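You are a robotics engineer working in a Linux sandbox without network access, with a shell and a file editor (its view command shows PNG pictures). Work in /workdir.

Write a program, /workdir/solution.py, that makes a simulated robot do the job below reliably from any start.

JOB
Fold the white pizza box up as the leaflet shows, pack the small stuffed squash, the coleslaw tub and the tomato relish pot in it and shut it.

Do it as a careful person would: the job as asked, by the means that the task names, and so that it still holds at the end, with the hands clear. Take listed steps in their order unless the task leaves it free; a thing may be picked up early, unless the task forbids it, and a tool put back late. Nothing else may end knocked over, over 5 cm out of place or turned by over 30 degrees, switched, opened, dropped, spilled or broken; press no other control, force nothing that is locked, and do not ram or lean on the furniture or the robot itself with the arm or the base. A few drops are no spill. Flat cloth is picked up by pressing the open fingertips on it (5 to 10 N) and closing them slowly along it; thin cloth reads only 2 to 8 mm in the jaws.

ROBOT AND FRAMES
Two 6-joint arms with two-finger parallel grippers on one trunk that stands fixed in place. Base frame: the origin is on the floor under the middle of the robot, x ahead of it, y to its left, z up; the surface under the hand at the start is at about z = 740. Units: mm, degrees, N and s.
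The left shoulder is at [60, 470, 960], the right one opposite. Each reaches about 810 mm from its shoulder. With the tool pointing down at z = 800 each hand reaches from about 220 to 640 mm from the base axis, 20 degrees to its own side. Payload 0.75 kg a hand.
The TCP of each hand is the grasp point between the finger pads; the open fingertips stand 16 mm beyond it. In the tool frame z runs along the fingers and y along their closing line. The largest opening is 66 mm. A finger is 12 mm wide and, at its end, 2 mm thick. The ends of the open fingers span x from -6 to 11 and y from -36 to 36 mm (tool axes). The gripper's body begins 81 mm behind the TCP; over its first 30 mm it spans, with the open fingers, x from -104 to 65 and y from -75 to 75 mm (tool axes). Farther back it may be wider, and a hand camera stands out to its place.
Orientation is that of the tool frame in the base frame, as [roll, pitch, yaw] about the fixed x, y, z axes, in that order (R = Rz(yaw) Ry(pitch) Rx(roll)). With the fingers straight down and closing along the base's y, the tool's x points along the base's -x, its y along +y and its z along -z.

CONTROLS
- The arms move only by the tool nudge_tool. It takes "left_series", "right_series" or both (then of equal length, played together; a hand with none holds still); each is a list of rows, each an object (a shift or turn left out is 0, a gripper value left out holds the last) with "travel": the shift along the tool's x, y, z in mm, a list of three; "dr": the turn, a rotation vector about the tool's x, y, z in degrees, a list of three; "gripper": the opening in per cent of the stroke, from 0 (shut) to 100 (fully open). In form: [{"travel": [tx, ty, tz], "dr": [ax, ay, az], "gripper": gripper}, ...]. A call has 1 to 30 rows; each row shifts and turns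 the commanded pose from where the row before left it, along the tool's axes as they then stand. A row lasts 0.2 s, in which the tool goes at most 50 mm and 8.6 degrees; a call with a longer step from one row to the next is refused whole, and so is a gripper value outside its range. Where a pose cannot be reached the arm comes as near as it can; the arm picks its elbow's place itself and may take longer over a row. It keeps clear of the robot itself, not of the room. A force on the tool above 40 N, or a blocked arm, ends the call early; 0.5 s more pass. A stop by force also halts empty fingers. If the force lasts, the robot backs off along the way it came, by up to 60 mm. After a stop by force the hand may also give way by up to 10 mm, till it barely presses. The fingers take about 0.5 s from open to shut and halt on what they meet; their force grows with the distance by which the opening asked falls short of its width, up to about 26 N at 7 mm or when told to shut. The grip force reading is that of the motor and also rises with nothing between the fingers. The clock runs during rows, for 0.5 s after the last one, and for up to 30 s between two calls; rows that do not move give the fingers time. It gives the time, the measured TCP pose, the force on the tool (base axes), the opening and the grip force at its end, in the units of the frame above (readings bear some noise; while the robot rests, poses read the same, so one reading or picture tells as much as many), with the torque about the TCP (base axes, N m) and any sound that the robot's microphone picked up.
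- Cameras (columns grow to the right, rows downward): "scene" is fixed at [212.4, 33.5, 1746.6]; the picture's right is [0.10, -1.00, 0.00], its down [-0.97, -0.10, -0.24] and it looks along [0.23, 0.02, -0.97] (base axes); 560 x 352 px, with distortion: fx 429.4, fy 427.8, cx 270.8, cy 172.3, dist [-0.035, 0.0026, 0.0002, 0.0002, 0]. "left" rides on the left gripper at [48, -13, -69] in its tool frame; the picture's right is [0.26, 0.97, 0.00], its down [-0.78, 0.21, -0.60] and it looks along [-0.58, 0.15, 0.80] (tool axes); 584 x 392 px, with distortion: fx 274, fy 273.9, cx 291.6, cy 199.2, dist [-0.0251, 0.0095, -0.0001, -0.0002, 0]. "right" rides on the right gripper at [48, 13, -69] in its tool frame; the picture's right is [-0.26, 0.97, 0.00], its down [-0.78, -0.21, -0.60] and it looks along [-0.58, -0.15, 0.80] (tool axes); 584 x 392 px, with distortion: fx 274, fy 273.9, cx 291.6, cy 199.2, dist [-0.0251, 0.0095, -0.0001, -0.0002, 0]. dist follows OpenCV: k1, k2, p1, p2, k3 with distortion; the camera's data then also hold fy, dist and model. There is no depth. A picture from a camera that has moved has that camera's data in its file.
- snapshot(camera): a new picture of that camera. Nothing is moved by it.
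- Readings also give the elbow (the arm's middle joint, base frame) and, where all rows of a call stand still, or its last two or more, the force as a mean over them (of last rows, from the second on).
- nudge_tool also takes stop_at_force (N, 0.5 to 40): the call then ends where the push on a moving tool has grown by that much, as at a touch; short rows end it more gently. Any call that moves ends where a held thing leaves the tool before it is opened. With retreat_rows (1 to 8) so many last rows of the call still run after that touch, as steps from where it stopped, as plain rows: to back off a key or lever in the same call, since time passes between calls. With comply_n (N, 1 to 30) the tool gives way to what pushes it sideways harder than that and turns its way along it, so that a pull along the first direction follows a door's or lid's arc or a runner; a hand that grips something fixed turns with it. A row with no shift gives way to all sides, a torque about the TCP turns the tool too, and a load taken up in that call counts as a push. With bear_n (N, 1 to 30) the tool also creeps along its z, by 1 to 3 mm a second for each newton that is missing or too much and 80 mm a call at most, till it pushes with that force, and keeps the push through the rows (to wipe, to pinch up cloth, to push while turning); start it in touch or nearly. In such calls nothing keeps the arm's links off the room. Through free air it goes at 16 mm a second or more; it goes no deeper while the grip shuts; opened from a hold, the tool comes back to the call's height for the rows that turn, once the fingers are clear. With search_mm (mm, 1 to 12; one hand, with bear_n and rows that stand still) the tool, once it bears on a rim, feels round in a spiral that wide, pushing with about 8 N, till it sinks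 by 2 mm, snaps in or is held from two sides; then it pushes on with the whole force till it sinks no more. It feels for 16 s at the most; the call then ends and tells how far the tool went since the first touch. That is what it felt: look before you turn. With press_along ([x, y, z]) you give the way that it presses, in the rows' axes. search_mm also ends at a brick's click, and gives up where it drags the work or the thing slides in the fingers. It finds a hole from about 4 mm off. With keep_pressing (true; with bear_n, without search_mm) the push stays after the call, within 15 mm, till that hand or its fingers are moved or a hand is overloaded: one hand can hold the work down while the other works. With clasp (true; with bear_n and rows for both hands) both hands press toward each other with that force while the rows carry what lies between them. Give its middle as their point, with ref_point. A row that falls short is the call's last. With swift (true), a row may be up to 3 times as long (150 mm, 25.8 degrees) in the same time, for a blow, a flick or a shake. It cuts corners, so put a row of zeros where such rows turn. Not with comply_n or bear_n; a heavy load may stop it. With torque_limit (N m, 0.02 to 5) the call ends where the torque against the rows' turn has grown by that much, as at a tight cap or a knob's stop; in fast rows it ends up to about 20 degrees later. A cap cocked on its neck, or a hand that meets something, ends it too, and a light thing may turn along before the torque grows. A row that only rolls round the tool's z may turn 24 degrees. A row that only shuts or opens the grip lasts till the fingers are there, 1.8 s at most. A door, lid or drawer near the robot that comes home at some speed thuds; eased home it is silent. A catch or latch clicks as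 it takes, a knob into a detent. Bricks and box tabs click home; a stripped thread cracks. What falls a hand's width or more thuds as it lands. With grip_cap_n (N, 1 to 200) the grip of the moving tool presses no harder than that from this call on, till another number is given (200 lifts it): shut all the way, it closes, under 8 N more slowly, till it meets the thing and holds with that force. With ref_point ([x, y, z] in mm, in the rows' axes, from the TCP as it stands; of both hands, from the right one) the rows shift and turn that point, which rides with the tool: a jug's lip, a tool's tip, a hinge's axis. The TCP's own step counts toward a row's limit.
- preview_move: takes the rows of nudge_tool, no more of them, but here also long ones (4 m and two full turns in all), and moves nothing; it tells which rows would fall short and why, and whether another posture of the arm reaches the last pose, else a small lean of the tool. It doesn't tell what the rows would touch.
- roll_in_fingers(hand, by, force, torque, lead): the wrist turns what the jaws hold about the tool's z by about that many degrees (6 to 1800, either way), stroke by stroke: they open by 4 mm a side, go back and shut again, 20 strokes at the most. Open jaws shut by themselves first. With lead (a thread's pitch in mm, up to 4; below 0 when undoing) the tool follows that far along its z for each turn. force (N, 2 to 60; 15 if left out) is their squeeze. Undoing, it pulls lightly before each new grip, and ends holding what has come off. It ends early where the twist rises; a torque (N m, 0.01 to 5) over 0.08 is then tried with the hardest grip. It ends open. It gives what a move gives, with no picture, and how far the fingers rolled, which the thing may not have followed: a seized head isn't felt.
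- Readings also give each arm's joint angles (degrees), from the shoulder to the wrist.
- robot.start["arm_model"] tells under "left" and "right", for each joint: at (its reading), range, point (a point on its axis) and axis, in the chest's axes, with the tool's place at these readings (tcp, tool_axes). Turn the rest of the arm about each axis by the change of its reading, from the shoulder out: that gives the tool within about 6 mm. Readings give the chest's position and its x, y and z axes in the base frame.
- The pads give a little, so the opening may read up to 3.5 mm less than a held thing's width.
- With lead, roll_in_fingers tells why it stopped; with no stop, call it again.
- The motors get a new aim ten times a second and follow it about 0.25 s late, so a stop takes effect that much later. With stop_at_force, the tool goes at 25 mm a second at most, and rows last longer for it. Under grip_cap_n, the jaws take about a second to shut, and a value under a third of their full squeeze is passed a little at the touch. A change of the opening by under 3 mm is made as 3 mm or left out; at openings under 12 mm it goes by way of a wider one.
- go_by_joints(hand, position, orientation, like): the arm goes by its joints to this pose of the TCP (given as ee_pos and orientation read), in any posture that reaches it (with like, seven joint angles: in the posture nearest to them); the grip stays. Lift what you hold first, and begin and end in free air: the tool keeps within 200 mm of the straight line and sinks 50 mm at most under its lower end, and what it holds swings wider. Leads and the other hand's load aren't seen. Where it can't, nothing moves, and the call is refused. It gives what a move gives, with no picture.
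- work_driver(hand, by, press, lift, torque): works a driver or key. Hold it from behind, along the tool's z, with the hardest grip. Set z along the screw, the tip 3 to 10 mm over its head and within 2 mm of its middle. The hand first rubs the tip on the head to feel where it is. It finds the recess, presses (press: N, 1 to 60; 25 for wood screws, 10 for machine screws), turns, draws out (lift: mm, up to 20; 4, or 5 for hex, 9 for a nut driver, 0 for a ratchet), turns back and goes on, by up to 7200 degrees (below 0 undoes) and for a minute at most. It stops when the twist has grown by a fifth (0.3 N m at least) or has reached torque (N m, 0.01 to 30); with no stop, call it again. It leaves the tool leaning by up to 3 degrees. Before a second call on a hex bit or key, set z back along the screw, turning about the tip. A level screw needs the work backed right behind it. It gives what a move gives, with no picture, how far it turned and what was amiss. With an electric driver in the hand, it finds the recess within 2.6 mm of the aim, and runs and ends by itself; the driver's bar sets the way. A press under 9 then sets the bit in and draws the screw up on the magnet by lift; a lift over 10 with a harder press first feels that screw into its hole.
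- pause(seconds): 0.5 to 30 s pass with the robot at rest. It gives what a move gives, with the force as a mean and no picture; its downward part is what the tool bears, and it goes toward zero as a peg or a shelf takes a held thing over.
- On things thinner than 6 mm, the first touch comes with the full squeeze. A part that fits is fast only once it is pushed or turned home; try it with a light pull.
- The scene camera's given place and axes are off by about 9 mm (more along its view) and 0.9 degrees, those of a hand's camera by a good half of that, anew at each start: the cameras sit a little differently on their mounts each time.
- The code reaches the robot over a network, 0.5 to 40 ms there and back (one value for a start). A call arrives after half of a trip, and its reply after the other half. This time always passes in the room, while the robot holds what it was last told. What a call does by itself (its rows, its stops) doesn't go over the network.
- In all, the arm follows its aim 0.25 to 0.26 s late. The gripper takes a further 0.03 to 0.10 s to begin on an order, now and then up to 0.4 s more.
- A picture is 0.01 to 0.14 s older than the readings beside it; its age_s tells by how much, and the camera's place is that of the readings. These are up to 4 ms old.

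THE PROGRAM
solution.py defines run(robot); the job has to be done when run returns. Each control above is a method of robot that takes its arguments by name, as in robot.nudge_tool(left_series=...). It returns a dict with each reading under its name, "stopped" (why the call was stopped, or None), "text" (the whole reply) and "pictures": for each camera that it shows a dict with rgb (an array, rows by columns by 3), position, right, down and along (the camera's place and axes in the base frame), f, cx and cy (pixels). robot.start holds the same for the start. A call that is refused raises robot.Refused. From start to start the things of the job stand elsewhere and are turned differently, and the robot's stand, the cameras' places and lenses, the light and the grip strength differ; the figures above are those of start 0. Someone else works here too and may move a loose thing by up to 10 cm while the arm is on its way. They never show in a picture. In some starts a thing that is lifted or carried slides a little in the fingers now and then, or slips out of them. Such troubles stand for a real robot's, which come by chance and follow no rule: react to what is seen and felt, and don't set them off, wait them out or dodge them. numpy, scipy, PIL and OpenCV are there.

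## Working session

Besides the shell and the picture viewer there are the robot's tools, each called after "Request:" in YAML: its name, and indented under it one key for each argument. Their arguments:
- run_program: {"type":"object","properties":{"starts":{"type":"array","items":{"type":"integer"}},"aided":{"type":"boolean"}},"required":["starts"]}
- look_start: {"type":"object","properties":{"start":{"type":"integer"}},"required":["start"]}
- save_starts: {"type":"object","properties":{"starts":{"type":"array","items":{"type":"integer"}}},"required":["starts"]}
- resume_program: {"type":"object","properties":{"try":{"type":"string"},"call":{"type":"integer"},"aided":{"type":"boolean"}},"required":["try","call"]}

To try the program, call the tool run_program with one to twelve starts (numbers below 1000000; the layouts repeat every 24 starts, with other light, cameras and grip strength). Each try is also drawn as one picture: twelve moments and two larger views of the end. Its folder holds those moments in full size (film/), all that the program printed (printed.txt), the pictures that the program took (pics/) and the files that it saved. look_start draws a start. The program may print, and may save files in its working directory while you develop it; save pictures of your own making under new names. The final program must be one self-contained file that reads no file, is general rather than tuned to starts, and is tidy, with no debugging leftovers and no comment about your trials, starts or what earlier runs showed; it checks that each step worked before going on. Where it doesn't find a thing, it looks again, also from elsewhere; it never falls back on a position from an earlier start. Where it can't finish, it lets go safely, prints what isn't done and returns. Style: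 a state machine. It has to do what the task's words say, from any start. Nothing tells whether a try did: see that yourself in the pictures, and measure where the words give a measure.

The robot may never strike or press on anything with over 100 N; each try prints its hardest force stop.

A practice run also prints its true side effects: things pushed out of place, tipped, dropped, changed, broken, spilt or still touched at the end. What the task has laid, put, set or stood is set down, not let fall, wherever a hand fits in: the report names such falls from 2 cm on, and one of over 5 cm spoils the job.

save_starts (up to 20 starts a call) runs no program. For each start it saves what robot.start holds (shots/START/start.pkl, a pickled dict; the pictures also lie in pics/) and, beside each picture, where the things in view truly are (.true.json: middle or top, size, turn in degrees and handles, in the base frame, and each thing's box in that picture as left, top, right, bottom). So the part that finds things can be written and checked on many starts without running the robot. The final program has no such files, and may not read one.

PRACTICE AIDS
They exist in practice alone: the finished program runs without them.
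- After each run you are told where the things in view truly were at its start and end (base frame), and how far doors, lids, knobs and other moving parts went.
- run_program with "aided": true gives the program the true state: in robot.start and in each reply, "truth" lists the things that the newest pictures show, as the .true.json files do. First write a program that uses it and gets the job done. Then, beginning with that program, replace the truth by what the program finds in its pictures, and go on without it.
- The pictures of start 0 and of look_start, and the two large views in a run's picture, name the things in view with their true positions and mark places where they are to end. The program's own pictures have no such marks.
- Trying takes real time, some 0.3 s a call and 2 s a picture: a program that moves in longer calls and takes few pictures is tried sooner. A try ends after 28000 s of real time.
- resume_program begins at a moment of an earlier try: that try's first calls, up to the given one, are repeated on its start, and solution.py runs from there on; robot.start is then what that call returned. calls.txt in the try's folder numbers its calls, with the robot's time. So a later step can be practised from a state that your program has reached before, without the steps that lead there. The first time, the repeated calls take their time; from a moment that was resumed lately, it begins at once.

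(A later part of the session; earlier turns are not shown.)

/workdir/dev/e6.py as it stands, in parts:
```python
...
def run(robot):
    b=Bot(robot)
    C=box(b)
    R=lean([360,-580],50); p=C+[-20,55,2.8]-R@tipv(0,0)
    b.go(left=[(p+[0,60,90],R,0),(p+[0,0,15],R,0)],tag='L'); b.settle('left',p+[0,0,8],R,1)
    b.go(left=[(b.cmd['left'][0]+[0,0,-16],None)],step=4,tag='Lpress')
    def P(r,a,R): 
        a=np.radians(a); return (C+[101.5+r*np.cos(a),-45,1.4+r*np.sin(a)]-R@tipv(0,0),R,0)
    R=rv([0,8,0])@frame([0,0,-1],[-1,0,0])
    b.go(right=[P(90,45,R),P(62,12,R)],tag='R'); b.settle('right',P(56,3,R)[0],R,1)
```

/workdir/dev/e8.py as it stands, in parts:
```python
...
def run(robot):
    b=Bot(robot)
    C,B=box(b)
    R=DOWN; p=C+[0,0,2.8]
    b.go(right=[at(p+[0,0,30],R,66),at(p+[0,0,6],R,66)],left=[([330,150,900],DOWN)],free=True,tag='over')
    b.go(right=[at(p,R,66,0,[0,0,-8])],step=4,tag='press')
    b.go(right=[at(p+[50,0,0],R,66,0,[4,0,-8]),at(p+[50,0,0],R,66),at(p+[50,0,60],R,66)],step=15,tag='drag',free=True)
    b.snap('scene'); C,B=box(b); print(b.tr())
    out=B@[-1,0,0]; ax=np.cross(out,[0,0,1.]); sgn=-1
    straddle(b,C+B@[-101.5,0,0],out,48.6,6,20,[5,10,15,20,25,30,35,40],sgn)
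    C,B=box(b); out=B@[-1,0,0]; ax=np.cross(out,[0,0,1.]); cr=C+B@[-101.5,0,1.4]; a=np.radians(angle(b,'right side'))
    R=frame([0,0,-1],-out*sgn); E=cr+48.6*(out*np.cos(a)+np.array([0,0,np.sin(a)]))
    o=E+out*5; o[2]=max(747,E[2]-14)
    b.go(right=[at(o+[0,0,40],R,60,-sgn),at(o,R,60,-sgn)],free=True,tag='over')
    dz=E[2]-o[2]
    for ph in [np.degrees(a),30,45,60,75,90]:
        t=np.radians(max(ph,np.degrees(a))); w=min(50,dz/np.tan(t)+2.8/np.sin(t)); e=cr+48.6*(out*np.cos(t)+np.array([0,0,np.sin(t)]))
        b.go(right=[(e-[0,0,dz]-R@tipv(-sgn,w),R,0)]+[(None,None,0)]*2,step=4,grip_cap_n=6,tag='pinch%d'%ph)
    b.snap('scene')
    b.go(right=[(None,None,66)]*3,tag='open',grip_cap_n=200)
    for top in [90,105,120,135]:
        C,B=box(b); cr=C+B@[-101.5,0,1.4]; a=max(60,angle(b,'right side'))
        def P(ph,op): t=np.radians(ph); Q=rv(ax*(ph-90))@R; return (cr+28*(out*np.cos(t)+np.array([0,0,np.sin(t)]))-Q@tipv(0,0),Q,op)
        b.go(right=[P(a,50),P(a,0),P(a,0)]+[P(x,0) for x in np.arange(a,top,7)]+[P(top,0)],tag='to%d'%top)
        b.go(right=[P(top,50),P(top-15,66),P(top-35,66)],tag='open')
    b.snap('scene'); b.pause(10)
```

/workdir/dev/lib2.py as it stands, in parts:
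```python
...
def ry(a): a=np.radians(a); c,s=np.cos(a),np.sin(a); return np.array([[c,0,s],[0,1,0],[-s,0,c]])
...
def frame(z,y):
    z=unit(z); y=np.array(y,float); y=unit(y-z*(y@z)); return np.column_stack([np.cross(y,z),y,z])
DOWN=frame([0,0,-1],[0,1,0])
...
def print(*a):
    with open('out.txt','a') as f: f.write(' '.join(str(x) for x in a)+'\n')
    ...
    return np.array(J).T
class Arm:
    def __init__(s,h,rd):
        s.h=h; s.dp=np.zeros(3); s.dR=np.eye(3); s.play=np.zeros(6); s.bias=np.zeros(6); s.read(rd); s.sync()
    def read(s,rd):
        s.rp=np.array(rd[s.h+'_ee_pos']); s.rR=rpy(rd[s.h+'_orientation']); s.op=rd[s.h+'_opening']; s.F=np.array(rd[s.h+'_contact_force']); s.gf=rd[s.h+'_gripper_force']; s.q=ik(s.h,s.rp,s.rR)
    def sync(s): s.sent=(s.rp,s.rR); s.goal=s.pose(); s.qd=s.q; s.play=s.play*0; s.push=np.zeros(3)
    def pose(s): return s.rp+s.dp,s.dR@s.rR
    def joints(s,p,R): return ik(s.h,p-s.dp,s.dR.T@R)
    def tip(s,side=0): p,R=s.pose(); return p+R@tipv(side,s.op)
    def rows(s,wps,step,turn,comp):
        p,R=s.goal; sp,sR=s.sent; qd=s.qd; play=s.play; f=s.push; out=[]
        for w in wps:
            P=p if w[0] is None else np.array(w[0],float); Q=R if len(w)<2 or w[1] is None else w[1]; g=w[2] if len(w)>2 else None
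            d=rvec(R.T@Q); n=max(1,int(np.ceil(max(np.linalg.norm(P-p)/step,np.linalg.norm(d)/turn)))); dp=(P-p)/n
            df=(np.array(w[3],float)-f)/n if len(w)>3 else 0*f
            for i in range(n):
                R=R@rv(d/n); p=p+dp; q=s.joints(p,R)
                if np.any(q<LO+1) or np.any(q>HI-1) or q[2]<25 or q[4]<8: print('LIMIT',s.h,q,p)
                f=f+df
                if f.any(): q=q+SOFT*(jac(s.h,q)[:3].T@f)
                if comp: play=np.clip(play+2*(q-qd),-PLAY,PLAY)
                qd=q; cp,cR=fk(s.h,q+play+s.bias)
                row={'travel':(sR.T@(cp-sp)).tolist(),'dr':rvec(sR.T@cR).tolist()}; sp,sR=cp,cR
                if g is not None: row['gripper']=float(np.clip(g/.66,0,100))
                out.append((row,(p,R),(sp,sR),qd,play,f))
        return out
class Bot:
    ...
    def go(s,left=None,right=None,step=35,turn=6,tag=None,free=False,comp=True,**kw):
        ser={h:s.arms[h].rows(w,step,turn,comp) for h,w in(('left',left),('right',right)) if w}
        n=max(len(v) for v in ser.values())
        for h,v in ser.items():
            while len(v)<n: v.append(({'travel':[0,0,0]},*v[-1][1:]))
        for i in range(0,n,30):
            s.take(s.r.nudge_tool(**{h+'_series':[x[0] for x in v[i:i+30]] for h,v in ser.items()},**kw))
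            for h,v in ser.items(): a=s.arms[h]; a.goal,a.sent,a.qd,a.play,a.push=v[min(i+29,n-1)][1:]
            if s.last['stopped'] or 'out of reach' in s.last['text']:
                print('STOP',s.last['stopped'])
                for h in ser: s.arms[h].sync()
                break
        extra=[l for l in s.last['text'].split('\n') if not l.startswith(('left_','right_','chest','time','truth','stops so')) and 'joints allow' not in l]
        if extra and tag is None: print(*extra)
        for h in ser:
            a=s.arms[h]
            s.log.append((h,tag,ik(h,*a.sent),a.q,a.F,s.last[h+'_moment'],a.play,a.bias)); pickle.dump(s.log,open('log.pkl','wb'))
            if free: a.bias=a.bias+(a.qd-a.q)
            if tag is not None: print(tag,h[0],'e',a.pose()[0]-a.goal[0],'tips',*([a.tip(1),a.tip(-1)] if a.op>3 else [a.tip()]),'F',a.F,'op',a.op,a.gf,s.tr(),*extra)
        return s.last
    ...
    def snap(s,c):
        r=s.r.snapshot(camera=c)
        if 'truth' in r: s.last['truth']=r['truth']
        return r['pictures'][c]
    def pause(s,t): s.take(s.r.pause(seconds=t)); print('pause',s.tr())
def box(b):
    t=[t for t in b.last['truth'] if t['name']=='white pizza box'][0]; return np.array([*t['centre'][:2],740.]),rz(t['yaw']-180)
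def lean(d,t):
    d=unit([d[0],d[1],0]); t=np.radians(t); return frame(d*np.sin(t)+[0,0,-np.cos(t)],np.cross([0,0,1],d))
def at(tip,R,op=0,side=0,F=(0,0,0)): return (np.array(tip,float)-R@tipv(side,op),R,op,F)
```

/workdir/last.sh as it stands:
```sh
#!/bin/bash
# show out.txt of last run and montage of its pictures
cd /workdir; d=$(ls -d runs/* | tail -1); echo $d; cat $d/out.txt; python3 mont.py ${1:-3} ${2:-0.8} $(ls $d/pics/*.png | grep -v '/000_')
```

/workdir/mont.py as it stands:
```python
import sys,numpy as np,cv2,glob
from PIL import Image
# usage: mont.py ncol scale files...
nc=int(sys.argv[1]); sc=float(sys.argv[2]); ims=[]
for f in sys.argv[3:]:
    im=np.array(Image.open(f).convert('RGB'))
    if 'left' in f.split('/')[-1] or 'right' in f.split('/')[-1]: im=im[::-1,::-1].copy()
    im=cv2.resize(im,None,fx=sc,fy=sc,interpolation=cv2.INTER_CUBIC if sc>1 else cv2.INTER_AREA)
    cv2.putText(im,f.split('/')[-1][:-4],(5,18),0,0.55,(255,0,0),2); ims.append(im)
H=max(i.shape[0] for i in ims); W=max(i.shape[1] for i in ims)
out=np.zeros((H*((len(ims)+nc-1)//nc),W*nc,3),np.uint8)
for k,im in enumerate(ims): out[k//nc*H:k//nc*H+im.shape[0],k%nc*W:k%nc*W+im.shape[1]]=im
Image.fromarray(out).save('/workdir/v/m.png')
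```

Request:
run_program:
  starts: [12]
  aided: true

```text
start 12: the program ran to its end; ended at 81 s after 30 calls; force stops 0; side effects: none; picture: runs/015_start12/film.png
truly, at the start (base frame, mm): white pizza box middle [422.0, -164.0, 741.0], turned -180.0 degrees; small stuffed squash middle [593.0, 152.0, 768.0], turned -86.0 degrees; white pizza box inside top [422.0, -165.0, 743.0], turned -180.0 degrees; coleslaw tub middle [473.0, 145.0, 769.0], turned -86.0 degrees; tomato relish pot middle [396.0, 140.0, 765.0], turned -86.0 degrees; cherry cheese board middle [518.0, 147.0, 745.0], turned -86.0 degrees; white pizza box right side middle [296.0, -164.0, 741.0], turned to -0.0 degrees (shut 90.0, open 0.0); white pizza box back wall middle [422.0, -275.0, 741.0], turned to -0.0 degrees (shut 90.0, open 0.0); white pizza box front wall middle [422.0, -53.0, 741.0], turned to -0.0 degrees (shut 90.0, open 0.0); white pizza box right back ear middle [296.0, -275.0, 741.0], turned to 0.0 degrees (shut 90.0, open 0.0); white pizza box right front ear middle [296.0, -52.0, 741.0], turned to -0.0 degrees (shut 90.0, open 0.0); white pizza box wall top middle [421.0, -25.0, 741.0], turned to -0.0 degrees (shut 90.0, open 0.0); white pizza box left side middle [548.0, -163.0, 741.0], turned to 0.0 degrees (shut 90.0, open 0.0); white pizza box inner wall middle [421.0, 3.0, 741.0], turned to -0.0 degrees (shut 90.0, open 0.0); white pizza box left back ear middle [548.0, -274.0, 741.0], turned to 0.0 degrees (shut 90.0, open 0.0); white pizza box left front ear middle [548.0, -51.0, 741.0], turned to -0.0 degrees (shut 90.0, open 0.0)
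truly, at the end (base frame, mm): white pizza box middle [468.0, -155.0, 741.0], turned 178.0 degrees; small stuffed squash middle [593.0, 152.0, 768.0], turned -86.0 degrees; white pizza box inside top [468.0, -156.0, 743.0], turned 178.0 degrees; coleslaw tub middle [473.0, 145.0, 769.0], turned -86.0 degrees; tomato relish pot middle [396.0, 140.0, 765.0], turned -86.0 degrees; white pizza box right side middle [342.0, -149.0, 742.0], turned to 0.3 degrees (shut 90.0, open 0.0); white pizza box right front ear middle [347.0, -37.0, 742.0], turned to 0.3 degrees (shut 90.0, open 0.0); white pizza box right back ear middle [337.0, -260.0, 742.0], turned to 0.4 degrees (shut 90.0, open 0.0); white pizza box front wall middle [473.0, -43.0, 742.0], turned to 0.2 degrees (shut 90.0, open 0.0); white pizza box back wall middle [463.0, -266.0, 742.0], turned to 0.0 degrees (shut 90.0, open 0.0); white pizza box wall top middle [474.0, -16.0, 742.0], turned to -0.0 degrees (shut 90.0, open 0.0); white pizza box inner wall middle [475.0, 12.0, 742.0], turned to 0.0 degrees (shut 90.0, open 0.0); white pizza box left side middle [594.0, -160.0, 742.0], turned to 0.3 degrees (shut 90.0, open 0.0); cherry cheese board middle [518.0, 147.0, 745.0], turned -86.0 degrees; white pizza box lid middle [458.0, -372.0, 742.0], turned to -0.0 degrees (shut 90.0, open 0.0); white pizza box left front ear middle [598.0, -48.0, 742.0], turned to 0.2 degrees (shut 90.0, open 0.0)
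truly, parts that move: white pizza box right side turns from 90 (shut) to 0 (open) degrees: -0 at the start, -0 to 12.7 on the way, 0.3 at the end; white pizza box back wall turns from 90 (shut) to 0 (open) degrees: -0 at the start, -0 to 0.1 on the way, 0 at the end; white pizza box front wall turns from 90 (shut) to 0 (open) degrees: -0 at the start, -0 to 0.2 on the way, 0.2 at the end; white pizza box right back ear turns from 90 (shut) to 0 (open) degrees: 0 at the start, 0 to 0.4 on the way, 0.4 at the end; white pizza box right front ear turns from 90 (shut) to 0 (open) degrees: -0 at the start, -0 to 0.3 on the way, 0.3 at the end; white pizza box wall top turns from 90 (shut) to 0 (open) degrees: -0 at the start, -0 to -0 on the way, -0 at the end; white pizza box left side turns from 90 (shut) to 0 (open) degrees: 0 at the start, 0 to 0.3 on the way, 0.3 at the end; white pizza box inner wall turns from 90 (shut) to 0 (open) degrees: -0 at the start, -0 to -0 on the way, 0 at the end
```

```bash
cd /workdir; ./last.sh 2 1.2
```

```text
runs/015_start12
over l e [-0.6 -2.3 -0.3] tips [325.  180.6 885. ] [324.7 114.7 885.1] F [ 0.5 -0.8  1.3] op 65.9 0.0 box[422.0, -164.0, 741.0],-180.0,0
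over r e [-1.9 -0.5 -1.7] tips [ 420.  -131.6  747.1] [ 420.1 -197.5  747.2] F [-2.8 -1.1  0.7] op 65.9 0.0 box[422.0, -164.0, 741.0],-180.0,0
press r e [-2.4 -1.4 -0.2] tips [ 419.2 -133.   742.5] [ 419.8 -198.1  742.8] F [-3.6 -2.3 15.2] op 65.1 0.0 box[422.0, -164.0, 741.0],-180.0,0
drag r e [-0.8  1.3 -4.3] tips [ 471.  -129.8  798.4] [ 471.1 -195.7  798.7] F [ 0.1  0.6 -2.4] op 65.9 0.0 box[463.0, -157.0, 741.0],178.0,0
box[463.0, -157.0, 741.0],178.0,0
over r e [ 2.  -1.7  5.3] tips [ 311.3 -153.3  750.7] [ 377.1 -155.5  754.5] F [0.2 0.  1.2] op 65.9 0.1 box[463.0, -157.0, 741.0],178.0,0
press r e [ 0.2 -4.1 -0. ] tips [ 309.4 -155.5  740. ] [ 374.7 -158.7  742.7] F [-3.9 -4.7 26.9] op 65.5 0.1 box[464.0, -157.0, 741.0],178.0,0
shut r e [ 0.8  0.8 -0.1] tips [ 314.2 -155.4  739.8] [ 374.9 -158.4  742.6] F [ 1.   2.4 19.2] op 60.8 6.7 box[464.0, -157.0, 741.0],178.0,0
turn5 r e [ 0.2 -0.  -0. ] tips [ 314.5 -156.   745.2] [ 374.8 -158.9  742.6] F [-2.5 -3.  21.4] op 60.5 6.3 right side=7 box[464.0, -157.0, 741.0],178.0,0
turn10 r e [ 0.5 -0.3 -0.3] tips [ 315.5 -156.3  750.2] [ 375.1 -159.2  742.5] F [-3.5 -3.8 22. ] op 60.1 5.5 right side=13 box[464.0, -157.0, 741.0],178.0,0
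turn15 r e [ 6.6 -2.  -2.4] tips [ 331.5 -158.5  751.3] [ 372.6 -160.2  742.2] F [ 4.6  1.5 15.1] op 42.1 0.6 box[461.0, -157.0, 741.0],178.0,0
open r e [-0.1  2.1 -3.4] tips [ 306.2 -153.6  794.1] [ 372.  -156.3  796.7] F [ 3.6  3.9 -2.5] op 65.9 0.1 box[465.0, -156.0, 741.0],178.0,0
over r e [ 0.7 -0.6 -0.6] tips [ 310.6 -151.1  746.5] [ 370.6 -153.4  746.3] F [ 0.1 -0.3  1.5] op 60.1 0.0 box[465.0, -156.0, 741.0],178.0,0
STOP None
pinch0 r e [0. 0. 0.] tips [ 235.7 -147.5  745.3] F [ 2.5  3.1 -3.1] op 0.0 18.5 box[465.0, -156.0, 741.0],178.0,0 right hand out of reach, approached as far as the arm can: row 28 (row 28: the arm would meet the robot's body; short by 4.0 mm and 0.0 degrees)
pinch30 r e [-3.9  1.4  3. ] tips [ 315.8 -149.4  774.1] F [-2.3 -4.7  1.4] op 0.0 17.9 box[465.0, -156.0, 741.0],178.0,0
pinch45 r e [-4.7  2.6  0.8] tips [ 323.7 -148.5  782. ] F [ 0.2  2.  -2.4] op 0.0 18.3 box[465.0, -156.0, 741.0],178.0,0
pinch60 r e [-5.8  1.2 -0.3] tips [ 333.5 -150.3  788.6] F [ 0.  -0.1 -2.2] op 0.0 17.8 box[465.0, -156.0, 741.0],178.0,0
pinch75 r e [-4.3  1.8  2.3] tips [ 347.4 -150.   796. ] F [-3.1 -2.9  0.6] op 0.0 17.5 box[465.0, -156.0, 741.0],178.0,0
pinch90 r e [-4.1  1.8  2.3] tips [ 360.8 -150.5  797.6] F [-2.9 -2.9  1. ] op 0.0 18.2 box[465.0, -156.0, 741.0],178.0,0
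open r e [-3.3  1.3  2.4] tips [ 328.8 -150.   797.9] [ 394.3 -152.   797.5] F [-2.7 -0.8  0.7] op 65.5 0.1 box[465.0, -156.0, 741.0],178.0,0
to90 r e [-3.5  2.6  2.9] tips [ 360.  -149.7  772.2] F [-3.2 -2.9  0.9] op 0.0 18.0 box[465.0, -156.0, 741.0],178.0,0
open r e [-3.3  2.9  3.3] tips [ 317.1 -147.6  748.8] [ 371.2 -150.1  786.3] F [ 0.9 -0.1  0.9] op 65.9 0.0 box[465.0, -156.0, 741.0],178.0,0
to105 r e [-4.1  2.6  3.3] tips [ 366.7 -149.9  771.6] F [-4.1 -2.4  0.7] op 0.0 16.4 box[465.0, -156.0, 741.0],178.0,0
open r e [-4.9  3.5  2.6] tips [ 318.  -147.3  759.1] [ 380.1 -149.7  781.3] F [ 2.1  3.4 -2.3] op 65.9 0.0 box[465.0, -156.0, 741.0],178.0,0
to120 r e [-3.9  2.2  3. ] tips [ 373.7 -150.6  768.6] F [-3.9 -3.5  0.7] op 0.0 17.2 box[465.0, -156.0, 741.0],178.0,0
open r e [-4.2  4.2  1.4] tips [ 324.2 -146.9  767.9] [ 389.5 -149.   773.2] F [ 2.7  3.  -2.1] op 65.5 0.1 box[465.0, -156.0, 741.0],178.0,0
to135 r e [-3.2  2.9  1.1] tips [ 380.2 -150.2  762.2] F [-6.  -4.4  1.1] op 0.0 16.7 box[465.0, -156.0, 741.0],178.0,0
open r e [-4.6  4.4  1.1] tips [ 331.3 -147.   776.1] [ 396.1 -149.   764.1] F [ 3.9  3.7 -2.2] op 65.9 0.0 box[468.0, -155.0, 741.0],178.0,0
pause box[468.0, -155.0, 741.0],178.0,0
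```

```bash
cd /workdir && head -12 runs/015_start12/calls.txt | cut -c1-150; python3 - <<'EOF'
s=open('dev/e8.py').read()
i=s.index("    C,B=box(b)\n    R=DOWN"); j=s.index("    b.snap('scene'); C,B=box(b); print")
s=s[:i]+s[j:]
s=s.replace("48.6,6,20,[5,10,15,20,25,30,35,40]","48.6,12,23,[10,20,25,30,35,40]")
s=s.replace("    R=frame([0,0,-1],-out*sgn); E=","    if a<.15: return\n    R=frame([0,0,-1],-out*sgn); E=")
s=s.replace("step=4,grip_cap_n=6","step=4,grip_cap_n=10")
open('dev/e8.py','w').write(s)
EOF
cat dev/lib2.py dev/e8.py > solution.py
```

```text
1 2.1 s nudge_tool
2 3.1 s nudge_tool
3 5.4 s nudge_tool
4 5.5 s snapshot
5 9.4 s nudge_tool
6 10.8 s nudge_tool
7 12.1 s nudge_tool
8 13.1 s nudge_tool
9 14.0 s nudge_tool
10 15.6 s nudge_tool
11 17.0 s nudge_tool
12 18.1 s nudge_tool
```

Request:
resume_program:
  try: "runs/015_start12"
  call: 3
  aided: true

```text
start 12: the program ran to its end; ended at 75 s after 29 calls; force stops 0; side effects: none; picture: runs/016_start12/film.png
truly, at the start (base frame, mm): white pizza box middle [422.0, -164.0, 741.0], turned -180.0 degrees; small stuffed squash middle [593.0, 152.0, 768.0], turned -86.0 degrees; white pizza box inside top [422.0, -165.0, 743.0], turned -180.0 degrees; coleslaw tub middle [473.0, 145.0, 769.0], turned -86.0 degrees; tomato relish pot middle [396.0, 140.0, 765.0], turned -86.0 degrees; cherry cheese board middle [518.0, 147.0, 745.0], turned -86.0 degrees; white pizza box right side middle [296.0, -164.0, 741.0], turned to -0.0 degrees (shut 90.0, open 0.0); white pizza box back wall middle [422.0, -275.0, 741.0], turned to -0.0 degrees (shut 90.0, open 0.0); white pizza box front wall middle [422.0, -53.0, 741.0], turned to -0.0 degrees (shut 90.0, open 0.0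); white pizza box right back ear middle [296.0, -275.0, 741.0], turned to 0.0 degrees (shut 90.0, open 0.0); white pizza box right front ear middle [296.0, -52.0, 741.0], turned to -0.0 degrees (shut 90.0, open 0.0); white pizza box wall top middle [421.0, -25.0, 741.0], turned to -0.0 degrees (shut 90.0, open 0.0); white pizza box left side middle [548.0, -163.0, 741.0], turned to 0.0 degrees (shut 90.0, open 0.0); white pizza box inner wall middle [421.0, 3.0, 741.0], turned to -0.0 degrees (shut 90.0, open 0.0); white pizza box left back ear middle [548.0, -274.0, 741.0], turned to 0.0 degrees (shut 90.0, open 0.0); white pizza box left front ear middle [548.0, -51.0, 741.0], turned to -0.0 degrees (shut 90.0, open 0.0)
truly, at the end (base frame, mm): white pizza box middle [476.0, -158.0, 742.0], turned 177.0 degrees; small stuffed squash middle [593.0, 152.0, 768.0], turned -86.0 degrees; white pizza box inside top [476.0, -159.0, 743.0], turned 177.0 degrees; coleslaw tub middle [473.0, 145.0, 769.0], turned -86.0 degrees; tomato relish pot middle [396.0, 140.0, 765.0], turned -86.0 degrees; white pizza box right side middle [351.0, -151.0, 746.0], turned to 11.0 degrees (shut 90.0, open 0.0); white pizza box right front ear middle [357.0, -38.0, 746.0], turned to 0.0 degrees (shut 90.0, open 0.0); white pizza box right back ear middle [345.0, -261.0, 746.0], turned to 0.2 degrees (shut 90.0, open 0.0); white pizza box front wall middle [483.0, -47.0, 742.0], turned to 0.0 degrees (shut 90.0, open 0.0); white pizza box back wall middle [470.0, -269.0, 741.0], turned to -0.0 degrees (shut 90.0, open 0.0); white pizza box wall top middle [484.0, -19.0, 742.0], turned to -0.0 degrees (shut 90.0, open 0.0); white pizza box inner wall middle [486.0, 9.0, 742.0], turned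 to 0.0 degrees (shut 90.0, open 0.0); white pizza box left side middle [602.0, -165.0, 742.0], turned to 0.3 degrees (shut 90.0, open 0.0); cherry cheese board middle [518.0, 147.0, 745.0], turned -86.0 degrees; white pizza box lid middle [464.0, -375.0, 741.0], turned to 0.0 degrees (shut 90.0, open 0.0); white pizza box left front ear middle [608.0, -53.0, 742.0], turned to 0.0 degrees (shut 90.0, open 0.0)
truly, parts that move: white pizza box right side turns from 90 (shut) to 0 (open) degrees: -0 at the start, -0 to 37.4 on the way, 11 at the end; white pizza box back wall turns from 90 (shut) to 0 (open) degrees: -0 at the start, -0 to 0.6 on the way, -0 at the end; white pizza box front wall turns from 90 (shut) to 0 (open) degrees: -0 at the start, -0 to 0.3 on the way, 0 at the end; white pizza box right back ear turns from 90 (shut) to 0 (open) degrees: 0 at the start, 0 to 0.2 on the way, 0.2 at the end; white pizza box right front ear turns from 90 (shut) to 0 (open) degrees: -0 at the start, -0 to -0 on the way, 0 at the end; white pizza box wall top turns from 90 (shut) to 0 (open) degrees: -0 at the start, -0 to -0 on the way, -0 at the end; white pizza box left side turns from 90 (shut) to 0 (open) degrees: 0 at the start, 0 to 0.3 on the way, 0.3 at the end; white pizza box inner wall turns from 90 (shut) to 0 (open) degrees: -0 at the start, -0 to -0 on the way, 0 at the end
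```

```bash
cd /workdir; ./last.sh 2 1.2
```

```text
runs/016_start12
box[463.0, -157.0, 741.0],178.0,0
over r e [ 3.9  0.7 10.2] tips [ 313.4 -150.9  755.3] [ 379.1 -153.   759.7] F [-0.8  0.4  1.1] op 65.9 0.0 box[463.0, -157.0, 741.0],178.0,0
press r e [ 0.8 -2.6 -0.2] tips [ 310.1 -154.3  739.6] [ 375.5 -156.7  742.7] F [-1.4 -2.1 27.4] op 65.5 0.0 box[463.0, -157.0, 741.0],178.0,0
shut r e [-0.9 -0.1 -0. ] tips [ 313.2 -154.8  739.9] [ 374.3 -156.8  742.8] F [-1.3 -0.1 27. ] op 61.2 10.8 box[462.0, -157.0, 741.0],178.0,0
turn10 r e [ 0.5 -0.9 -0.4] tips [ 314.5 -155.6  750.6] [ 374.7 -157.7  742.3] F [-3.5 -4.4 21.8] op 60.8 10.6 right side=14 box[462.0, -157.0, 741.0],178.0,0
turn20 r e [ 1.  -1.5 -0.8] tips [ 318.1 -156.4  760.2] [ 374.9 -158.4  742. ] F [-3.6 -4.4 23.2] op 59.7 10.7 right side=26 box[462.0, -157.0, 741.0],178.0,0
turn25 r e [-1.1 -1.4 -1.2] tips [ 320.2 -156.6  764.1] [ 370.6 -158.2  742.2] F [-5.6 -6.8 23.4] op 55.0 9.9 right side=32 box[462.0, -157.0, 741.0],178.0,0
turn30 r e [-4.8 -1.1 -2.8] tips [ 321.4 -156.7  765.7] [ 364.8 -157.7  741.9] F [-6.6 -6.4 23.4] op 49.5 8.7 right side=34 box[462.0, -157.0, 741.0],178.0,0
turn35 r e [-7.8 -0.8 -3.7] tips [ 322.9 -156.6  767.7] [ 360.4 -157.4  742.4] F [-8.2 -7.7 21.7] op 45.2 10.4 right side=37 box[462.0, -157.0, 741.0],178.0,0
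open r e [-0.3  3.3 -0.5] tips [ 314.9 -151.5  804.4] [ 380.7 -153.6  807. ] F [ 3.5  3.5 -2.1] op 65.9 0.0 right side=13 box[468.0, -156.0, 741.0],177.0,0
over r e [0.5 1.6 0.3] tips [ 314.9 -146.4  747.1] [ 375.  -149.3  747.5] F [1.  0.9 1.1] op 60.1 0.0 right side=13 box[468.0, -156.0, 741.0],177.0,0
pinch13 r e [ 1.6 -0.7 -2.7] tips [ 318.1 -148.8  744.3] [ 359.7 -151.1  744.3] F [ 1.8  3.7 -1.6] op 41.7 1.4 right side=14 box[467.0, -155.0, 741.0],177.0,0
pinch30 r e [ 0.6 -1.7 -1.9] tips [ 328.5 -150.4  758.1] [ 337.  -150.9  758.1] F [ 3.2  1.8 -1.6] op 8.6 0.1 right side=16 box[472.0, -156.0, 742.0],177.0,0
pinch45 r e [ 0.6 -0.4 -2. ] tips [ 337.7 -149.5  768.1] F [-0.9 -0.2 -2.8] op 0.8 0.1 right side=16 box[472.0, -156.0, 742.0],177.0,0
pinch60 r e [ 1.7 -0.5 -1.9] tips [ 347.3 -150.1  775.9] F [-0.2 -1.6 -3.2] op 0.8 0.0 right side=16 box[472.0, -156.0, 742.0],177.0,0
pinch75 r e [1.8 0.7 1.5] tips [ 358.  -149.4  784.2] F [-1.4 -1.8  0.9] op 0.8 0.0 right side=16 box[472.0, -156.0, 742.0],177.0,0
pinch90 r e [-0.5  0.7  0.1] tips [ 367.4 -150.1  784.4] F [-3.  -2.6 -0.3] op 0.8 0.1 right side=16 box[472.0, -156.0, 742.0],177.0,0
open r e [0.7 0.4 0.3] tips [ 335.7 -148.6  784.9] [ 401.5 -152.1  784.3] F [-3.2 -2.8  0.8] op 65.9 0.0 right side=16 box[472.0, -156.0, 742.0],177.0,0
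to90 r e [ 1.1 -0.3 -0.5] tips [ 371.7 -151.   768.9] F [-3.4 -3.1  0.9] op 0.0 18.0 right side=12 box[472.0, -156.0, 741.0],177.0,0
open r e [ 4.6 -0.8  1.5] tips [ 332.7 -149.3  746.7] [ 386.  -152.3  785.3] F [-0.9  0.6  3.4] op 65.9 0.0 right side=4 box[472.0, -157.0, 745.0],177.0,2
to105 r e [0.5 1.8 0.1] tips [ 378.3 -150.2  768.5] F [-4.2 -2.4  0.7] op 0.0 16.9 right side=11 box[475.0, -158.0, 741.0],177.0,0
open r e [ 2.  -0.6 -2. ] tips [ 332.  -149.9  754.5] [ 393.9 -153.9  776.9] F [ 2.3  3.4 -2.4] op 65.9 0.0 right side=11 box[475.0, -158.0, 741.0],177.0,0
to120 r e [2.1 2.2 0.6] tips [ 389.7 -151.   766.2] F [-4.2 -3.6  0.7] op 0.0 17.2 right side=11 box[475.0, -158.0, 741.0],177.0,0
open r e [ 0.9  1.3 -2.1] tips [ 339.2 -149.4  764.6] [ 404.8 -153.   769.7] F [ 3.5  3.7 -2.4] op 65.9 0.1 right side=11 box[475.0, -158.0, 741.0],177.0,0
to135 r e [2.4 1.8 0.6] tips [ 395.7 -151.7  761.8] F [-6.7 -3.9  2.6] op 0.0 16.3 right side=11 box[475.0, -158.0, 741.0],177.0,0
open r e [ 0.2  2.6 -1.8] tips [ 346.2 -148.7  773.4] [ 410.8 -151.8  761. ] F [ 4.1  4.2 -2. ] op 65.9 0.0 right side=11 box[476.0, -158.0, 742.0],177.0,0
pause right side=11 box[476.0, -158.0, 742.0],177.0,0
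```

```bash
cd /workdir; tail -3 runs/016_start12/calls.txt; cat > dev/e9.py <<'EOF'

def run(robot):
    b=Bot(robot)
    C,B=box(b)
    RL=lean([400,-540],35); hold=C+[-10,60,2.8]
    RR=B@ry(-8)@frame([0,0,-1],[1,0,0])
    def P(x,z): return at(C+B@[-101.5-x,-50,z],RR,66,-1)
    b.go(left=[at(hold+[0,20,70],RL),at(hold+[0,0,10],RL)],right=[P(10,70),P(60,50),P(58,15)],tag='pre',free=True)
    b.go(left=[at(hold,RL),at(hold,RL,F=[0,0,-18])],right=[P(58,4)],step=4,tag='Lpress')
    C,B=box(b); b.snap('scene')
    def Q(r,a): a=np.radians(a); return P(r*np.cos(a),r*np.sin(a)-4)
    b.go(right=[P(38,4)],step=3,tag='in')
    for a in (20,30,45): b.go(right=[Q(38,a)],step=3,tag='arc%d'%a)
    b.go(right=[Q(44,25),P(54,4)],step=6,tag='rel')
    b.go(right=[P(38,4),Q(38,20),Q(38,30)],step=6,tag='in')
    prev=30
    for a in [60,75,90,105,120,135]:
        b.go(right=[Q(38,x) for x in list(range(prev,a,15))+[a]],step=8,tag='to%d'%a)
        if a in(90,135): b.snap('scene')
        b.go(right=[Q(38,x) for x in range(a-15,29,-15)]+[Q(52,20)],step=12,tag='back')
        b.go(right=[Q(38,20)],step=6)
        prev=30
    for k in range(2): b.pause(5)
EOF
cat dev/lib2.py dev/e9.py > solution.py
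```

```text
30 64.4 s nudge_tool
31 64.4 s snapshot
32 74.9 s pause
```

Request:
resume_program:
  try: "runs/016_start12"
  call: 29
  aided: true

```text
start 12: the program ran to its end; ended at 102 s after 31 calls; force stops 0; side effects: none; picture: runs/017_start12/film.png
truly, at the start (base frame, mm): white pizza box middle [422.0, -164.0, 741.0], turned -180.0 degrees; small stuffed squash middle [593.0, 152.0, 768.0], turned -86.0 degrees; white pizza box inside top [422.0, -165.0, 743.0], turned -180.0 degrees; coleslaw tub middle [473.0, 145.0, 769.0], turned -86.0 degrees; tomato relish pot middle [396.0, 140.0, 765.0], turned -86.0 degrees; cherry cheese board middle [518.0, 147.0, 745.0], turned -86.0 degrees; white pizza box right side middle [296.0, -164.0, 741.0], turned to -0.0 degrees (shut 90.0, open 0.0); white pizza box back wall middle [422.0, -275.0, 741.0], turned to -0.0 degrees (shut 90.0, open 0.0); white pizza box front wall middle [422.0, -53.0, 741.0], turned to -0.0 degrees (shut 90.0, open 0.0); white pizza box right back ear middle [296.0, -275.0, 741.0], turned to 0.0 degrees (shut 90.0, open 0.0); white pizza box right front ear middle [296.0, -52.0, 741.0], turned to -0.0 degrees (shut 90.0, open 0.0); white pizza box wall top middle [421.0, -25.0, 741.0], turned to -0.0 degrees (shut 90.0, open 0.0); white pizza box left side middle [548.0, -163.0, 741.0], turned to 0.0 degrees (shut 90.0, open 0.0); white pizza box inner wall middle [421.0, 3.0, 741.0], turned to -0.0 degrees (shut 90.0, open 0.0); white pizza box left back ear middle [548.0, -274.0, 741.0], turned to 0.0 degrees (shut 90.0, open 0.0); white pizza box left front ear middle [548.0, -51.0, 741.0], turned to -0.0 degrees (shut 90.0, open 0.0)
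truly, at the end (base frame, mm): white pizza box middle [363.0, -178.0, 742.0], turned -172.0 degrees; small stuffed squash middle [593.0, 152.0, 768.0], turned -86.0 degrees; white pizza box inside top [364.0, -179.0, 743.0], turned -172.0 degrees; coleslaw tub middle [473.0, 145.0, 769.0], turned -86.0 degrees; tomato relish pot middle [396.0, 140.0, 765.0], turned -86.0 degrees; white pizza box right side middle [239.0, -195.0, 746.0], turned to 11.0 degrees (shut 90.0, open 0.0); white pizza box right back ear middle [255.0, -305.0, 746.0], turned to 0.2 degrees (shut 90.0, open 0.0); white pizza box back wall middle [379.0, -288.0, 742.0], turned to -0.0 degrees (shut 90.0, open 0.0); white pizza box inner wall middle [340.0, -13.0, 742.0], turned to 0.0 degrees (shut 90.0, open 0.0); white pizza box wall top middle [344.0, -40.0, 742.0], turned to 0.0 degrees (shut 90.0, open 0.0); white pizza box left front ear middle [472.0, -48.0, 742.0], turned to 0.1 degrees (shut 90.0, open 0.0); white pizza box front wall middle [348.0, -67.0, 742.0], turned to 0.0 degrees (shut 90.0, open 0.0); white pizza box right front ear middle [223.0, -84.0, 746.0], turned to 0.0 degrees (shut 90.0, open 0.0); white pizza box right lid wing middle [280.0, -412.0, 742.0], turned to 0.4 degrees (shut 90.0, open 0.0); cherry cheese board middle [518.0, 147.0, 745.0], turned -86.0 degrees; white pizza box lid middle [394.0, -393.0, 741.0], turned to 0.0 degrees (shut 90.0, open 0.0)
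truly, parts that move: white pizza box right side turns from 90 (shut) to 0 (open) degrees: -0 at the start, -0 to 37.4 on the way, 11 at the end; white pizza box back wall turns from 90 (shut) to 0 (open) degrees: -0 at the start, -0 to 0.6 on the way, -0 at the end; white pizza box front wall turns from 90 (shut) to 0 (open) degrees: -0 at the start, -0 to 0.3 on the way, 0 at the end; white pizza box right back ear turns from 90 (shut) to 0 (open) degrees: 0 at the start, 0 to 0.2 on the way, 0.2 at the end; white pizza box right front ear turns from 90 (shut) to 0 (open) degrees: -0 at the start, -0 to -0 on the way, 0 at the end; white pizza box wall top turns from 90 (shut) to 0 (open) degrees: -0 at the start, -0 to -0 on the way, 0 at the end; white pizza box left side turns from 90 (shut) to 0 (open) degrees: 0 at the start, 0 to 0.3 on the way, 0.3 at the end; white pizza box inner wall turns from 90 (shut) to 0 (open) degrees: -0 at the start, -0 to -0 on the way, 0 at the end
```

```bash
cd /workdir; ./last.sh 2 1.2
```

```text
runs/017_start12
LIMIT right [ 33.9  69.2  39.1  22.8 110.9 -61.2] [ 405.9 -150.   774.2]
LIMIT right [ 34.6  70.   37.   20.9 113.1 -66.3] [ 405.4 -152.   776.1]
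LIMIT right [ 35.3  70.5  35.4  18.8 114.9 -71.7] [ 404.9 -154.   778. ]
LIMIT right [ 36.   70.7  34.4  16.6 116.2 -77.3] [ 404.4 -156.   779.9]
LIMIT right [ 36.8  70.5  34.2  14.2 116.9 -83. ] [ 403.9 -158.   781.8]
LIMIT right [ 37.5  69.9  34.8  11.7 117.  -88.9] [ 403.4 -160.1  783.7]
LIMIT right [  45.8   35.    88.3  -14.9   69.8 -177.6] [ 394.9 -194.2  815.8]
LIMIT right [ 45.6  32.9  91.4 -15.1  66.1 177.1] [ 394.4 -196.2  817.7]
STOP None
pre l e [0. 0. 0.] tips [362.8  89.9 861. ] F [-1.8  2.5 -0.2] op 0.0 18.2 right side=11 box[475.0, -158.0, 741.0],177.0,0 right hand out of reach, approached as far as the arm can: row 3 (row 3: joint 2 at its end (1 is at the shoulder); short by 2.0 mm and 6.0 degrees)
pre r e [0. 0. 0.] tips [ 372.4 -162.   787.9] [ 416.9 -151.6  742. ] F [-1.3 -1.9  8.2] op 64.7 0.0 right side=11 box[475.0, -158.0, 741.0],177.0,0 right hand out of reach, approached as far as the arm can: row 3 (row 3: joint 2 at its end (1 is at the shoulder); short by 2.0 mm and 6.0 degrees)
LIMIT right [ 35.4  70.2  36.7  19.1 114.  -71.9] [ 402.2 -153.6  775.2]
LIMIT right [ 36.2  70.1  36.8  16.8 114.6 -77.5] [ 400.  -155.6  774.7]
LIMIT right [ 37.1  69.7  37.5  14.5 114.6 -83.3] [ 397.9 -157.5  774.3]
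LIMIT right [  49.3   35.6   98.9  -15.7   57.  -176.7] [ 356.5 -194.2  765.7]
LIMIT right [ 49.2  33.9 102.2 -16.1  52.9 178.4] [ 354.3 -196.1  765.3]
STOP None
Lpress l e [0. 0. 0.] tips [402.   16.6 811. ] F [-2.5  3.5  1. ] op 0.0 18.1 right side=11 box[410.0, -166.0, 741.0],-178.0,0 right hand out of reach, approached as far as the arm can: row 23 (row 23: joint 6 at its end (1 is at the shoulder); short by 4.0 mm and 6.0 degrees)
Lpress r e [0. 0. 0.] tips [ 387.5 -211.8  758.1] [ 336.3 -173.9  744.6] F [5.4 4.4 3.7] op 65.1 0.1 right side=11 box[410.0, -166.0, 741.0],-178.0,0 right hand out of reach, approached as far as the arm can: row 23 (row 23: joint 6 at its end (1 is at the shoulder); short by 4.0 mm and 6.0 degrees)
LIMIT right [  49.8   34.6  100.8  -17.    54.6 -175.6] [ 355.7 -194.2  766.1]
LIMIT right [  49.8   33.9  102.2  -17.1   53.3 -176.8] [ 353.2 -195.7  765.9]
LIMIT right [  49.9   33.2  103.5  -17.2   51.9 -178. ] [ 350.6 -197.3  765.8]
LIMIT right [  49.9   32.5  104.9  -17.3   50.6 -179.2] [ 348.1 -198.9  765.6]
LIMIT right [ 50.   31.8 106.2 -17.4  49.3 179.5] [ 345.6 -200.4  765.5]
LIMIT right [ 50.   31.1 107.6 -17.5  48.  178.2] [ 343.1 -202.   765.3]
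LIMIT right [ 50.   30.4 108.9 -17.6  46.7 176.9] [ 340.5 -203.6  765.2]
LIMIT right [ 50.1  29.8 110.1 -17.6  45.4 175.6] [ 338.  -205.1  765.1]
LIMIT right [ 50.1  29.1 111.4 -17.7  44.1 174.2] [ 335.5 -206.7  764.9]
in r e [ 2.4 20.7 -0.7] tips [ 339.9 -213.4  756.4] [ 279.9 -194.   739.8] F [1.9 3.3 6.7] op 65.1 0.0 right side=11 box[362.0, -175.0, 760.0],-172.0,15
STOP None
arc20 r e [0. 0. 0.] tips [ 339.5 -212.5  757. ] [ 279.  -194.   739.8] F [2.2 1.8 3.2] op 65.5 0.0 right side=11 box[361.0, -175.0, 759.0],-172.0,14 right hand out of reach, approached as far as the arm can: row 2 (row 2: joint 6 at its end (1 is at the shoulder); short by 7.0 mm and 1.0 degrees)
LIMIT right [  55.4   24.7  121.6  -27.7   34.7 -178.1] [ 304.8 -208.1  764. ]
LIMIT right [ 54.6  24.  122.2 -26.5  33.9 178.5] [ 305.2 -210.5  765.2]
LIMIT right [ 53.8  23.4 122.8 -25.1  33.1 175. ] [ 305.5 -212.8  766.5]
STOP None
arc30 r e [0. 0. 0.] tips [ 337.3 -214.2  755.7] [ 276.6 -196.2  738.8] F [2.1 3.7 1. ] op 65.5 0.0 right side=11 box[359.0, -175.0, 760.0],-172.0,16 right hand out of reach, approached as far as the arm can: row 1 (row 1: joint 6 at its end (1 is at the shoulder); short by 4.0 mm and 1.0 degrees)
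LIMIT right [  55.5   24.6  122.   -27.8   34.4 -178.2] [ 303.3 -209.5  763.4]
LIMIT right [ 54.7  24.  122.4 -26.6  33.9 178.9] [ 304.3 -211.2  765.3]
LIMIT right [ 54.   23.4 122.8 -25.4  33.5 175.9] [ 305.4 -212.9  767.1]
STOP None
arc45 r e [0. 0. 0.] tips [ 335.1 -215.4  756.3] [ 274.2 -197.9  739.3] F [2.6 4.  0.1] op 65.5 0.1 right side=11 box[359.0, -176.0, 755.0],-172.0,12 right hand out of reach, approached as far as the arm can: row 1 (row 1: joint 6 at its end (1 is at the shoulder); short by 4.0 mm and 1.0 degrees)
LIMIT right [ 54.7  23.3 123.8 -26.3  32.7 177.5] [ 300.1 -213.8  765. ]
STOP None
rel r e [0. 0. 0.] tips [ 333.9 -216.1  756.5] [ 273.  -199.   739.6] F [ 1.5  4.6 -1.1] op 65.5 0.0 right side=11 box[359.0, -176.0, 755.0],-172.0,12 right hand out of reach, approached as far as the arm can: row 1 (row 1: joint 6 at its end (1 is at the shoulder); short by 7.0 mm and 3.0 degrees)
LIMIT right [ 54.   23.2 124.6 -25.8  31.1 175.2] [ 300.  -215.9  762.6]
STOP None
in r e [0. 0. 0.] tips [ 333.8 -217.   756.6] [ 272.7 -200.7  739.2] F [ 2.8  3.9 -0.7] op 65.5 0.3 right side=11 box[359.0, -176.0, 755.0],-171.0,12 right hand out of reach, approached as far as the arm can: row 1 (row 1: joint 6 at its end (1 is at the shoulder); short by 6.0 mm and 4.0 degrees)
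LIMIT right [ 53.8  22.5 124.9 -26.   31.  174.6] [ 301.5 -216.8  766.1]
STOP None
to60 r e [0. 0. 0.] tips [ 333.8 -216.9  756.7] [ 272.7 -200.7  739.3] F [1.  4.  0.2] op 65.5 0.1 right side=11 box[359.0, -176.0, 755.0],-171.0,12 right hand out of reach, approached as far as the arm can: row 1 (row 1: joint 6 at its end (1 is at the shoulder); short by 8.0 mm and 4.0 degrees)
STOP None
back r e [0. 0. 0.] tips [ 333.3 -217.4  757.4] [ 272.2 -201.3  740. ] F [ 1.4  3.2 -0.4] op 65.5 0.0 right side=11 box[359.0, -176.0, 752.0],-172.0,10 right hand out of reach, approached as far as the arm can: row 1 (row 1: joint 6 at its end (1 is at the shoulder); short by 11.0 mm and 4.0 degrees)
LIMIT right [ 53.8  22.5 125.4 -26.3  30.3 174.9] [ 300.3 -217.3  764.6]
STOP None
right hand out of reach, approached as far as the arm can: row 1 (row 1: joint 6 at its end (1 is at the shoulder); short by 8.0 mm and 4.0 degrees)
LIMIT right [ 53.7  22.1 125.4 -26.1  30.5 174.2] [ 300.7 -217.8  766.5]
STOP None
to75 r e [0. 0. 0.] tips [ 332.2 -218.6  756.6] [ 270.9 -203.4  739.2] F [ 1.8  3.1 -0.8] op 65.5 0.0 right side=11 box[359.0, -176.0, 753.0],-172.0,11 right hand out of reach, approached as far as the arm can: row 1 (row 1: joint 6 at its end (1 is at the shoulder); short by 9.0 mm and 4.0 degrees)
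LIMIT right [ 53.8  22.  125.2 -27.1  30.9 175.7] [ 302.9 -217.2  768.6]
STOP None
back r e [0. 0. 0.] tips [ 332.6 -218.8  758.4] [ 271.  -203.9  740.5] F [ 1.   3.8 -0.2] op 65.9 0.2 right side=11 box[360.0, -176.0, 750.0],-172.0,8 right hand out of reach, approached as far as the arm can: row 1 (row 1: joint 6 at its end (1 is at the shoulder); short by 14.0 mm and 3.0 degrees)
LIMIT right [ 53.8  22.1 126.1 -27.   29.5 174.8] [ 299.6 -218.7  765.1]
STOP None
right hand out of reach, approached as far as the arm can: row 1 (row 1: joint 6 at its end (1 is at the shoulder); short by 6.0 mm and 4.0 degrees)
LIMIT right [ 53.6  21.7 126.2 -26.7  29.5 174.1] [ 300.5 -218.7  767. ]
STOP None
to90 r e [0. 0. 0.] tips [ 332.2 -218.8  759.6] [ 270.9 -204.2  741.8] F [1.3 4.  0.4] op 65.5 0.0 right side=11 box[360.0, -177.0, 747.0],-172.0,5 right hand out of reach, approached as far as the arm can: row 1 (row 1: joint 6 at its end (1 is at the shoulder); short by 9.0 mm and 4.0 degrees)
LIMIT right [ 53.4  21.3 125.5 -27.4  30.4 175.2] [ 305.2 -217.7  771.5]
STOP None
back r e [0. 0. 0.] tips [ 332.6 -218.5  760. ] [ 270.8 -204.5  742. ] F [1.5 3.8 0.4] op 65.9 0.2 right side=11 box[360.0, -177.0, 746.0],-172.0,4 right hand out of reach, approached as far as the arm can: row 1 (row 1: joint 6 at its end (1 is at the shoulder); short by 15.0 mm and 3.0 degrees)
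LIMIT right [ 53.6  21.7 126.6 -27.1  28.9 174.2] [ 299.5 -219.   766.1]
STOP None
right hand out of reach, approached as far as the arm can: row 1 (row 1: joint 6 at its end (1 is at the shoulder); short by 7.0 mm and 4.0 degrees)
STOP None
to105 r e [0. 0. 0.] tips [ 332.3 -218.6  760. ] [ 270.8 -204.7  742.3] F [1.3 3.7 0.4] op 65.5 0.0 right side=11 box[360.0, -177.0, 745.0],-172.0,3 right hand out of reach, approached as far as the arm can: row 1 (row 1: joint 6 at its end (1 is at the shoulder); short by 11.0 mm and 4.0 degrees)
LIMIT right [ 53.4  21.3 125.9 -28.3  29.6 176. ] [ 305.5 -217.4  770.8]
STOP None
back r e [0. 0. 0.] tips [ 333.6 -218.4  760.8] [ 271.7 -205.3  742.4] F [ 0.4  3.7 -0.1] op 65.9 0.2 right side=11 box[360.0, -177.0, 745.0],-172.0,3 right hand out of reach, approached as far as the arm can: row 1 (row 1: joint 6 at its end (1 is at the shoulder); short by 14.0 mm and 2.0 degrees)
LIMIT right [ 53.4  21.4 127.1 -27.7  28.  174. ] [ 300.1 -219.4  766.4]
STOP None
right hand out of reach, approached as far as the arm can: row 1 (row 1: joint 6 at its end (1 is at the shoulder); short by 9.0 mm and 3.0 degrees)
STOP None
to120 r e [0. 0. 0.] tips [ 333.7 -218.2  761.1] [ 271.7 -205.4  742.7] F [ 0.1  2.9 -0.4] op 65.9 0.2 right side=11 box[361.0, -177.0, 744.0],-172.0,2 right hand out of reach, approached as far as the arm can: row 1 (row 1: joint 6 at its end (1 is at the shoulder); short by 10.0 mm and 3.0 degrees)
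LIMIT right [ 53.1  21.3 126.  -28.9  28.9 175.4] [ 308.3 -217.6  771.1]
STOP None
back r e [0. 0. 0.] tips [ 335.  -218.7  762.5] [ 273.1 -206.1  743.8] F [ 0.1  3.4 -0.3] op 65.9 0.2 right side=11 box[362.0, -177.0, 742.0],-171.0,0 right hand out of reach, approached as far as the arm can: row 1 (row 1: joint 6 at its end (1 is at the shoulder); short by 16.0 mm and 2.0 degrees)
STOP None
right hand out of reach, approached as far as the arm can: row 1 (row 1: joint 6 at its end (1 is at the shoulder); short by 8.0 mm and 3.0 degrees)
STOP None
to135 r e [0. 0. 0.] tips [ 336.4 -218.8  762.6] [ 274.8 -206.3  744.1] F [ 2.2  3.3 -1.8] op 65.5 0.0 right side=11 box[363.0, -177.0, 741.0],-172.0,0 right hand out of reach, approached as far as the arm can: row 1 (row 1: joint 6 at its end (1 is at the shoulder); short by 12.0 mm and 5.0 degrees)
LIMIT right [ 52.8  21.3 126.3 -30.   28.1 176.4] [ 310.4 -217.9  770.7]
STOP None
back r e [0. 0. 0.] tips [ 338.6 -219.8  763.3] [ 277.1 -207.3  744.4] F [ 2.   2.3 -1. ] op 65.5 0.1 right side=11 box[363.0, -178.0, 742.0],-172.0,0 right hand out of reach, approached as far as the arm can: row 1 (row 1: joint 6 at its end (1 is at the shoulder); short by 12.0 mm and 2.0 degrees)
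STOP None
right hand out of reach, approached as far as the arm can: row 1 (row 1: joint 6 at its end (1 is at the shoulder); short by 7.0 mm and 3.0 degrees)
pause right side=11 box[363.0, -178.0, 742.0],-172.0,0
pause right side=11 box[363.0, -178.0, 742.0],-172.0,0
```

```bash
cd /workdir && python3 - <<'EOF'
s=open('dev/lib2.py').read()
s=s.replace("print('LIMIT',s.h,q,p)","print('LIMIT',s.h,q,p); raise Abort")
s=s.replace("class Arm:","class Abort(Exception): pass\nclass Arm:")
s=s.replace("                print('STOP',s.last['stopped'])\n","                print('STOP',s.last['stopped'],[l for l in s.last['text'].split('\\n') if 'reach' in l])\n                if 'stop_at_force' not in kw: raise Abort\n")
s+='''def run(robot):
    try: main(Bot(robot))
    except Abort: pass
def angle(b,n): return [t['now'] for t in b.last['truth'] if t['name']=='white pizza box '+n][0]
'''
open('dev/lib2.py','w').write(s)
s=open('dev/e9.py').read()
s=s.replace("def run(robot):\n    b=Bot(robot)","def main(b):").replace("frame([0,0,-1],[1,0,0])","frame([0,0,-1],[-1,0,0])").replace("RR,66,-1)","RR,66,1)")
s=s.replace("right=[P(10,70),","right=[(b.R.goal[0]+[-20,0,40],None),P(10,90),")
open('dev/e9.py','w').write(s)
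EOF
cat dev/lib2.py dev/e9.py > solution.py
```

```text
(no output)
```

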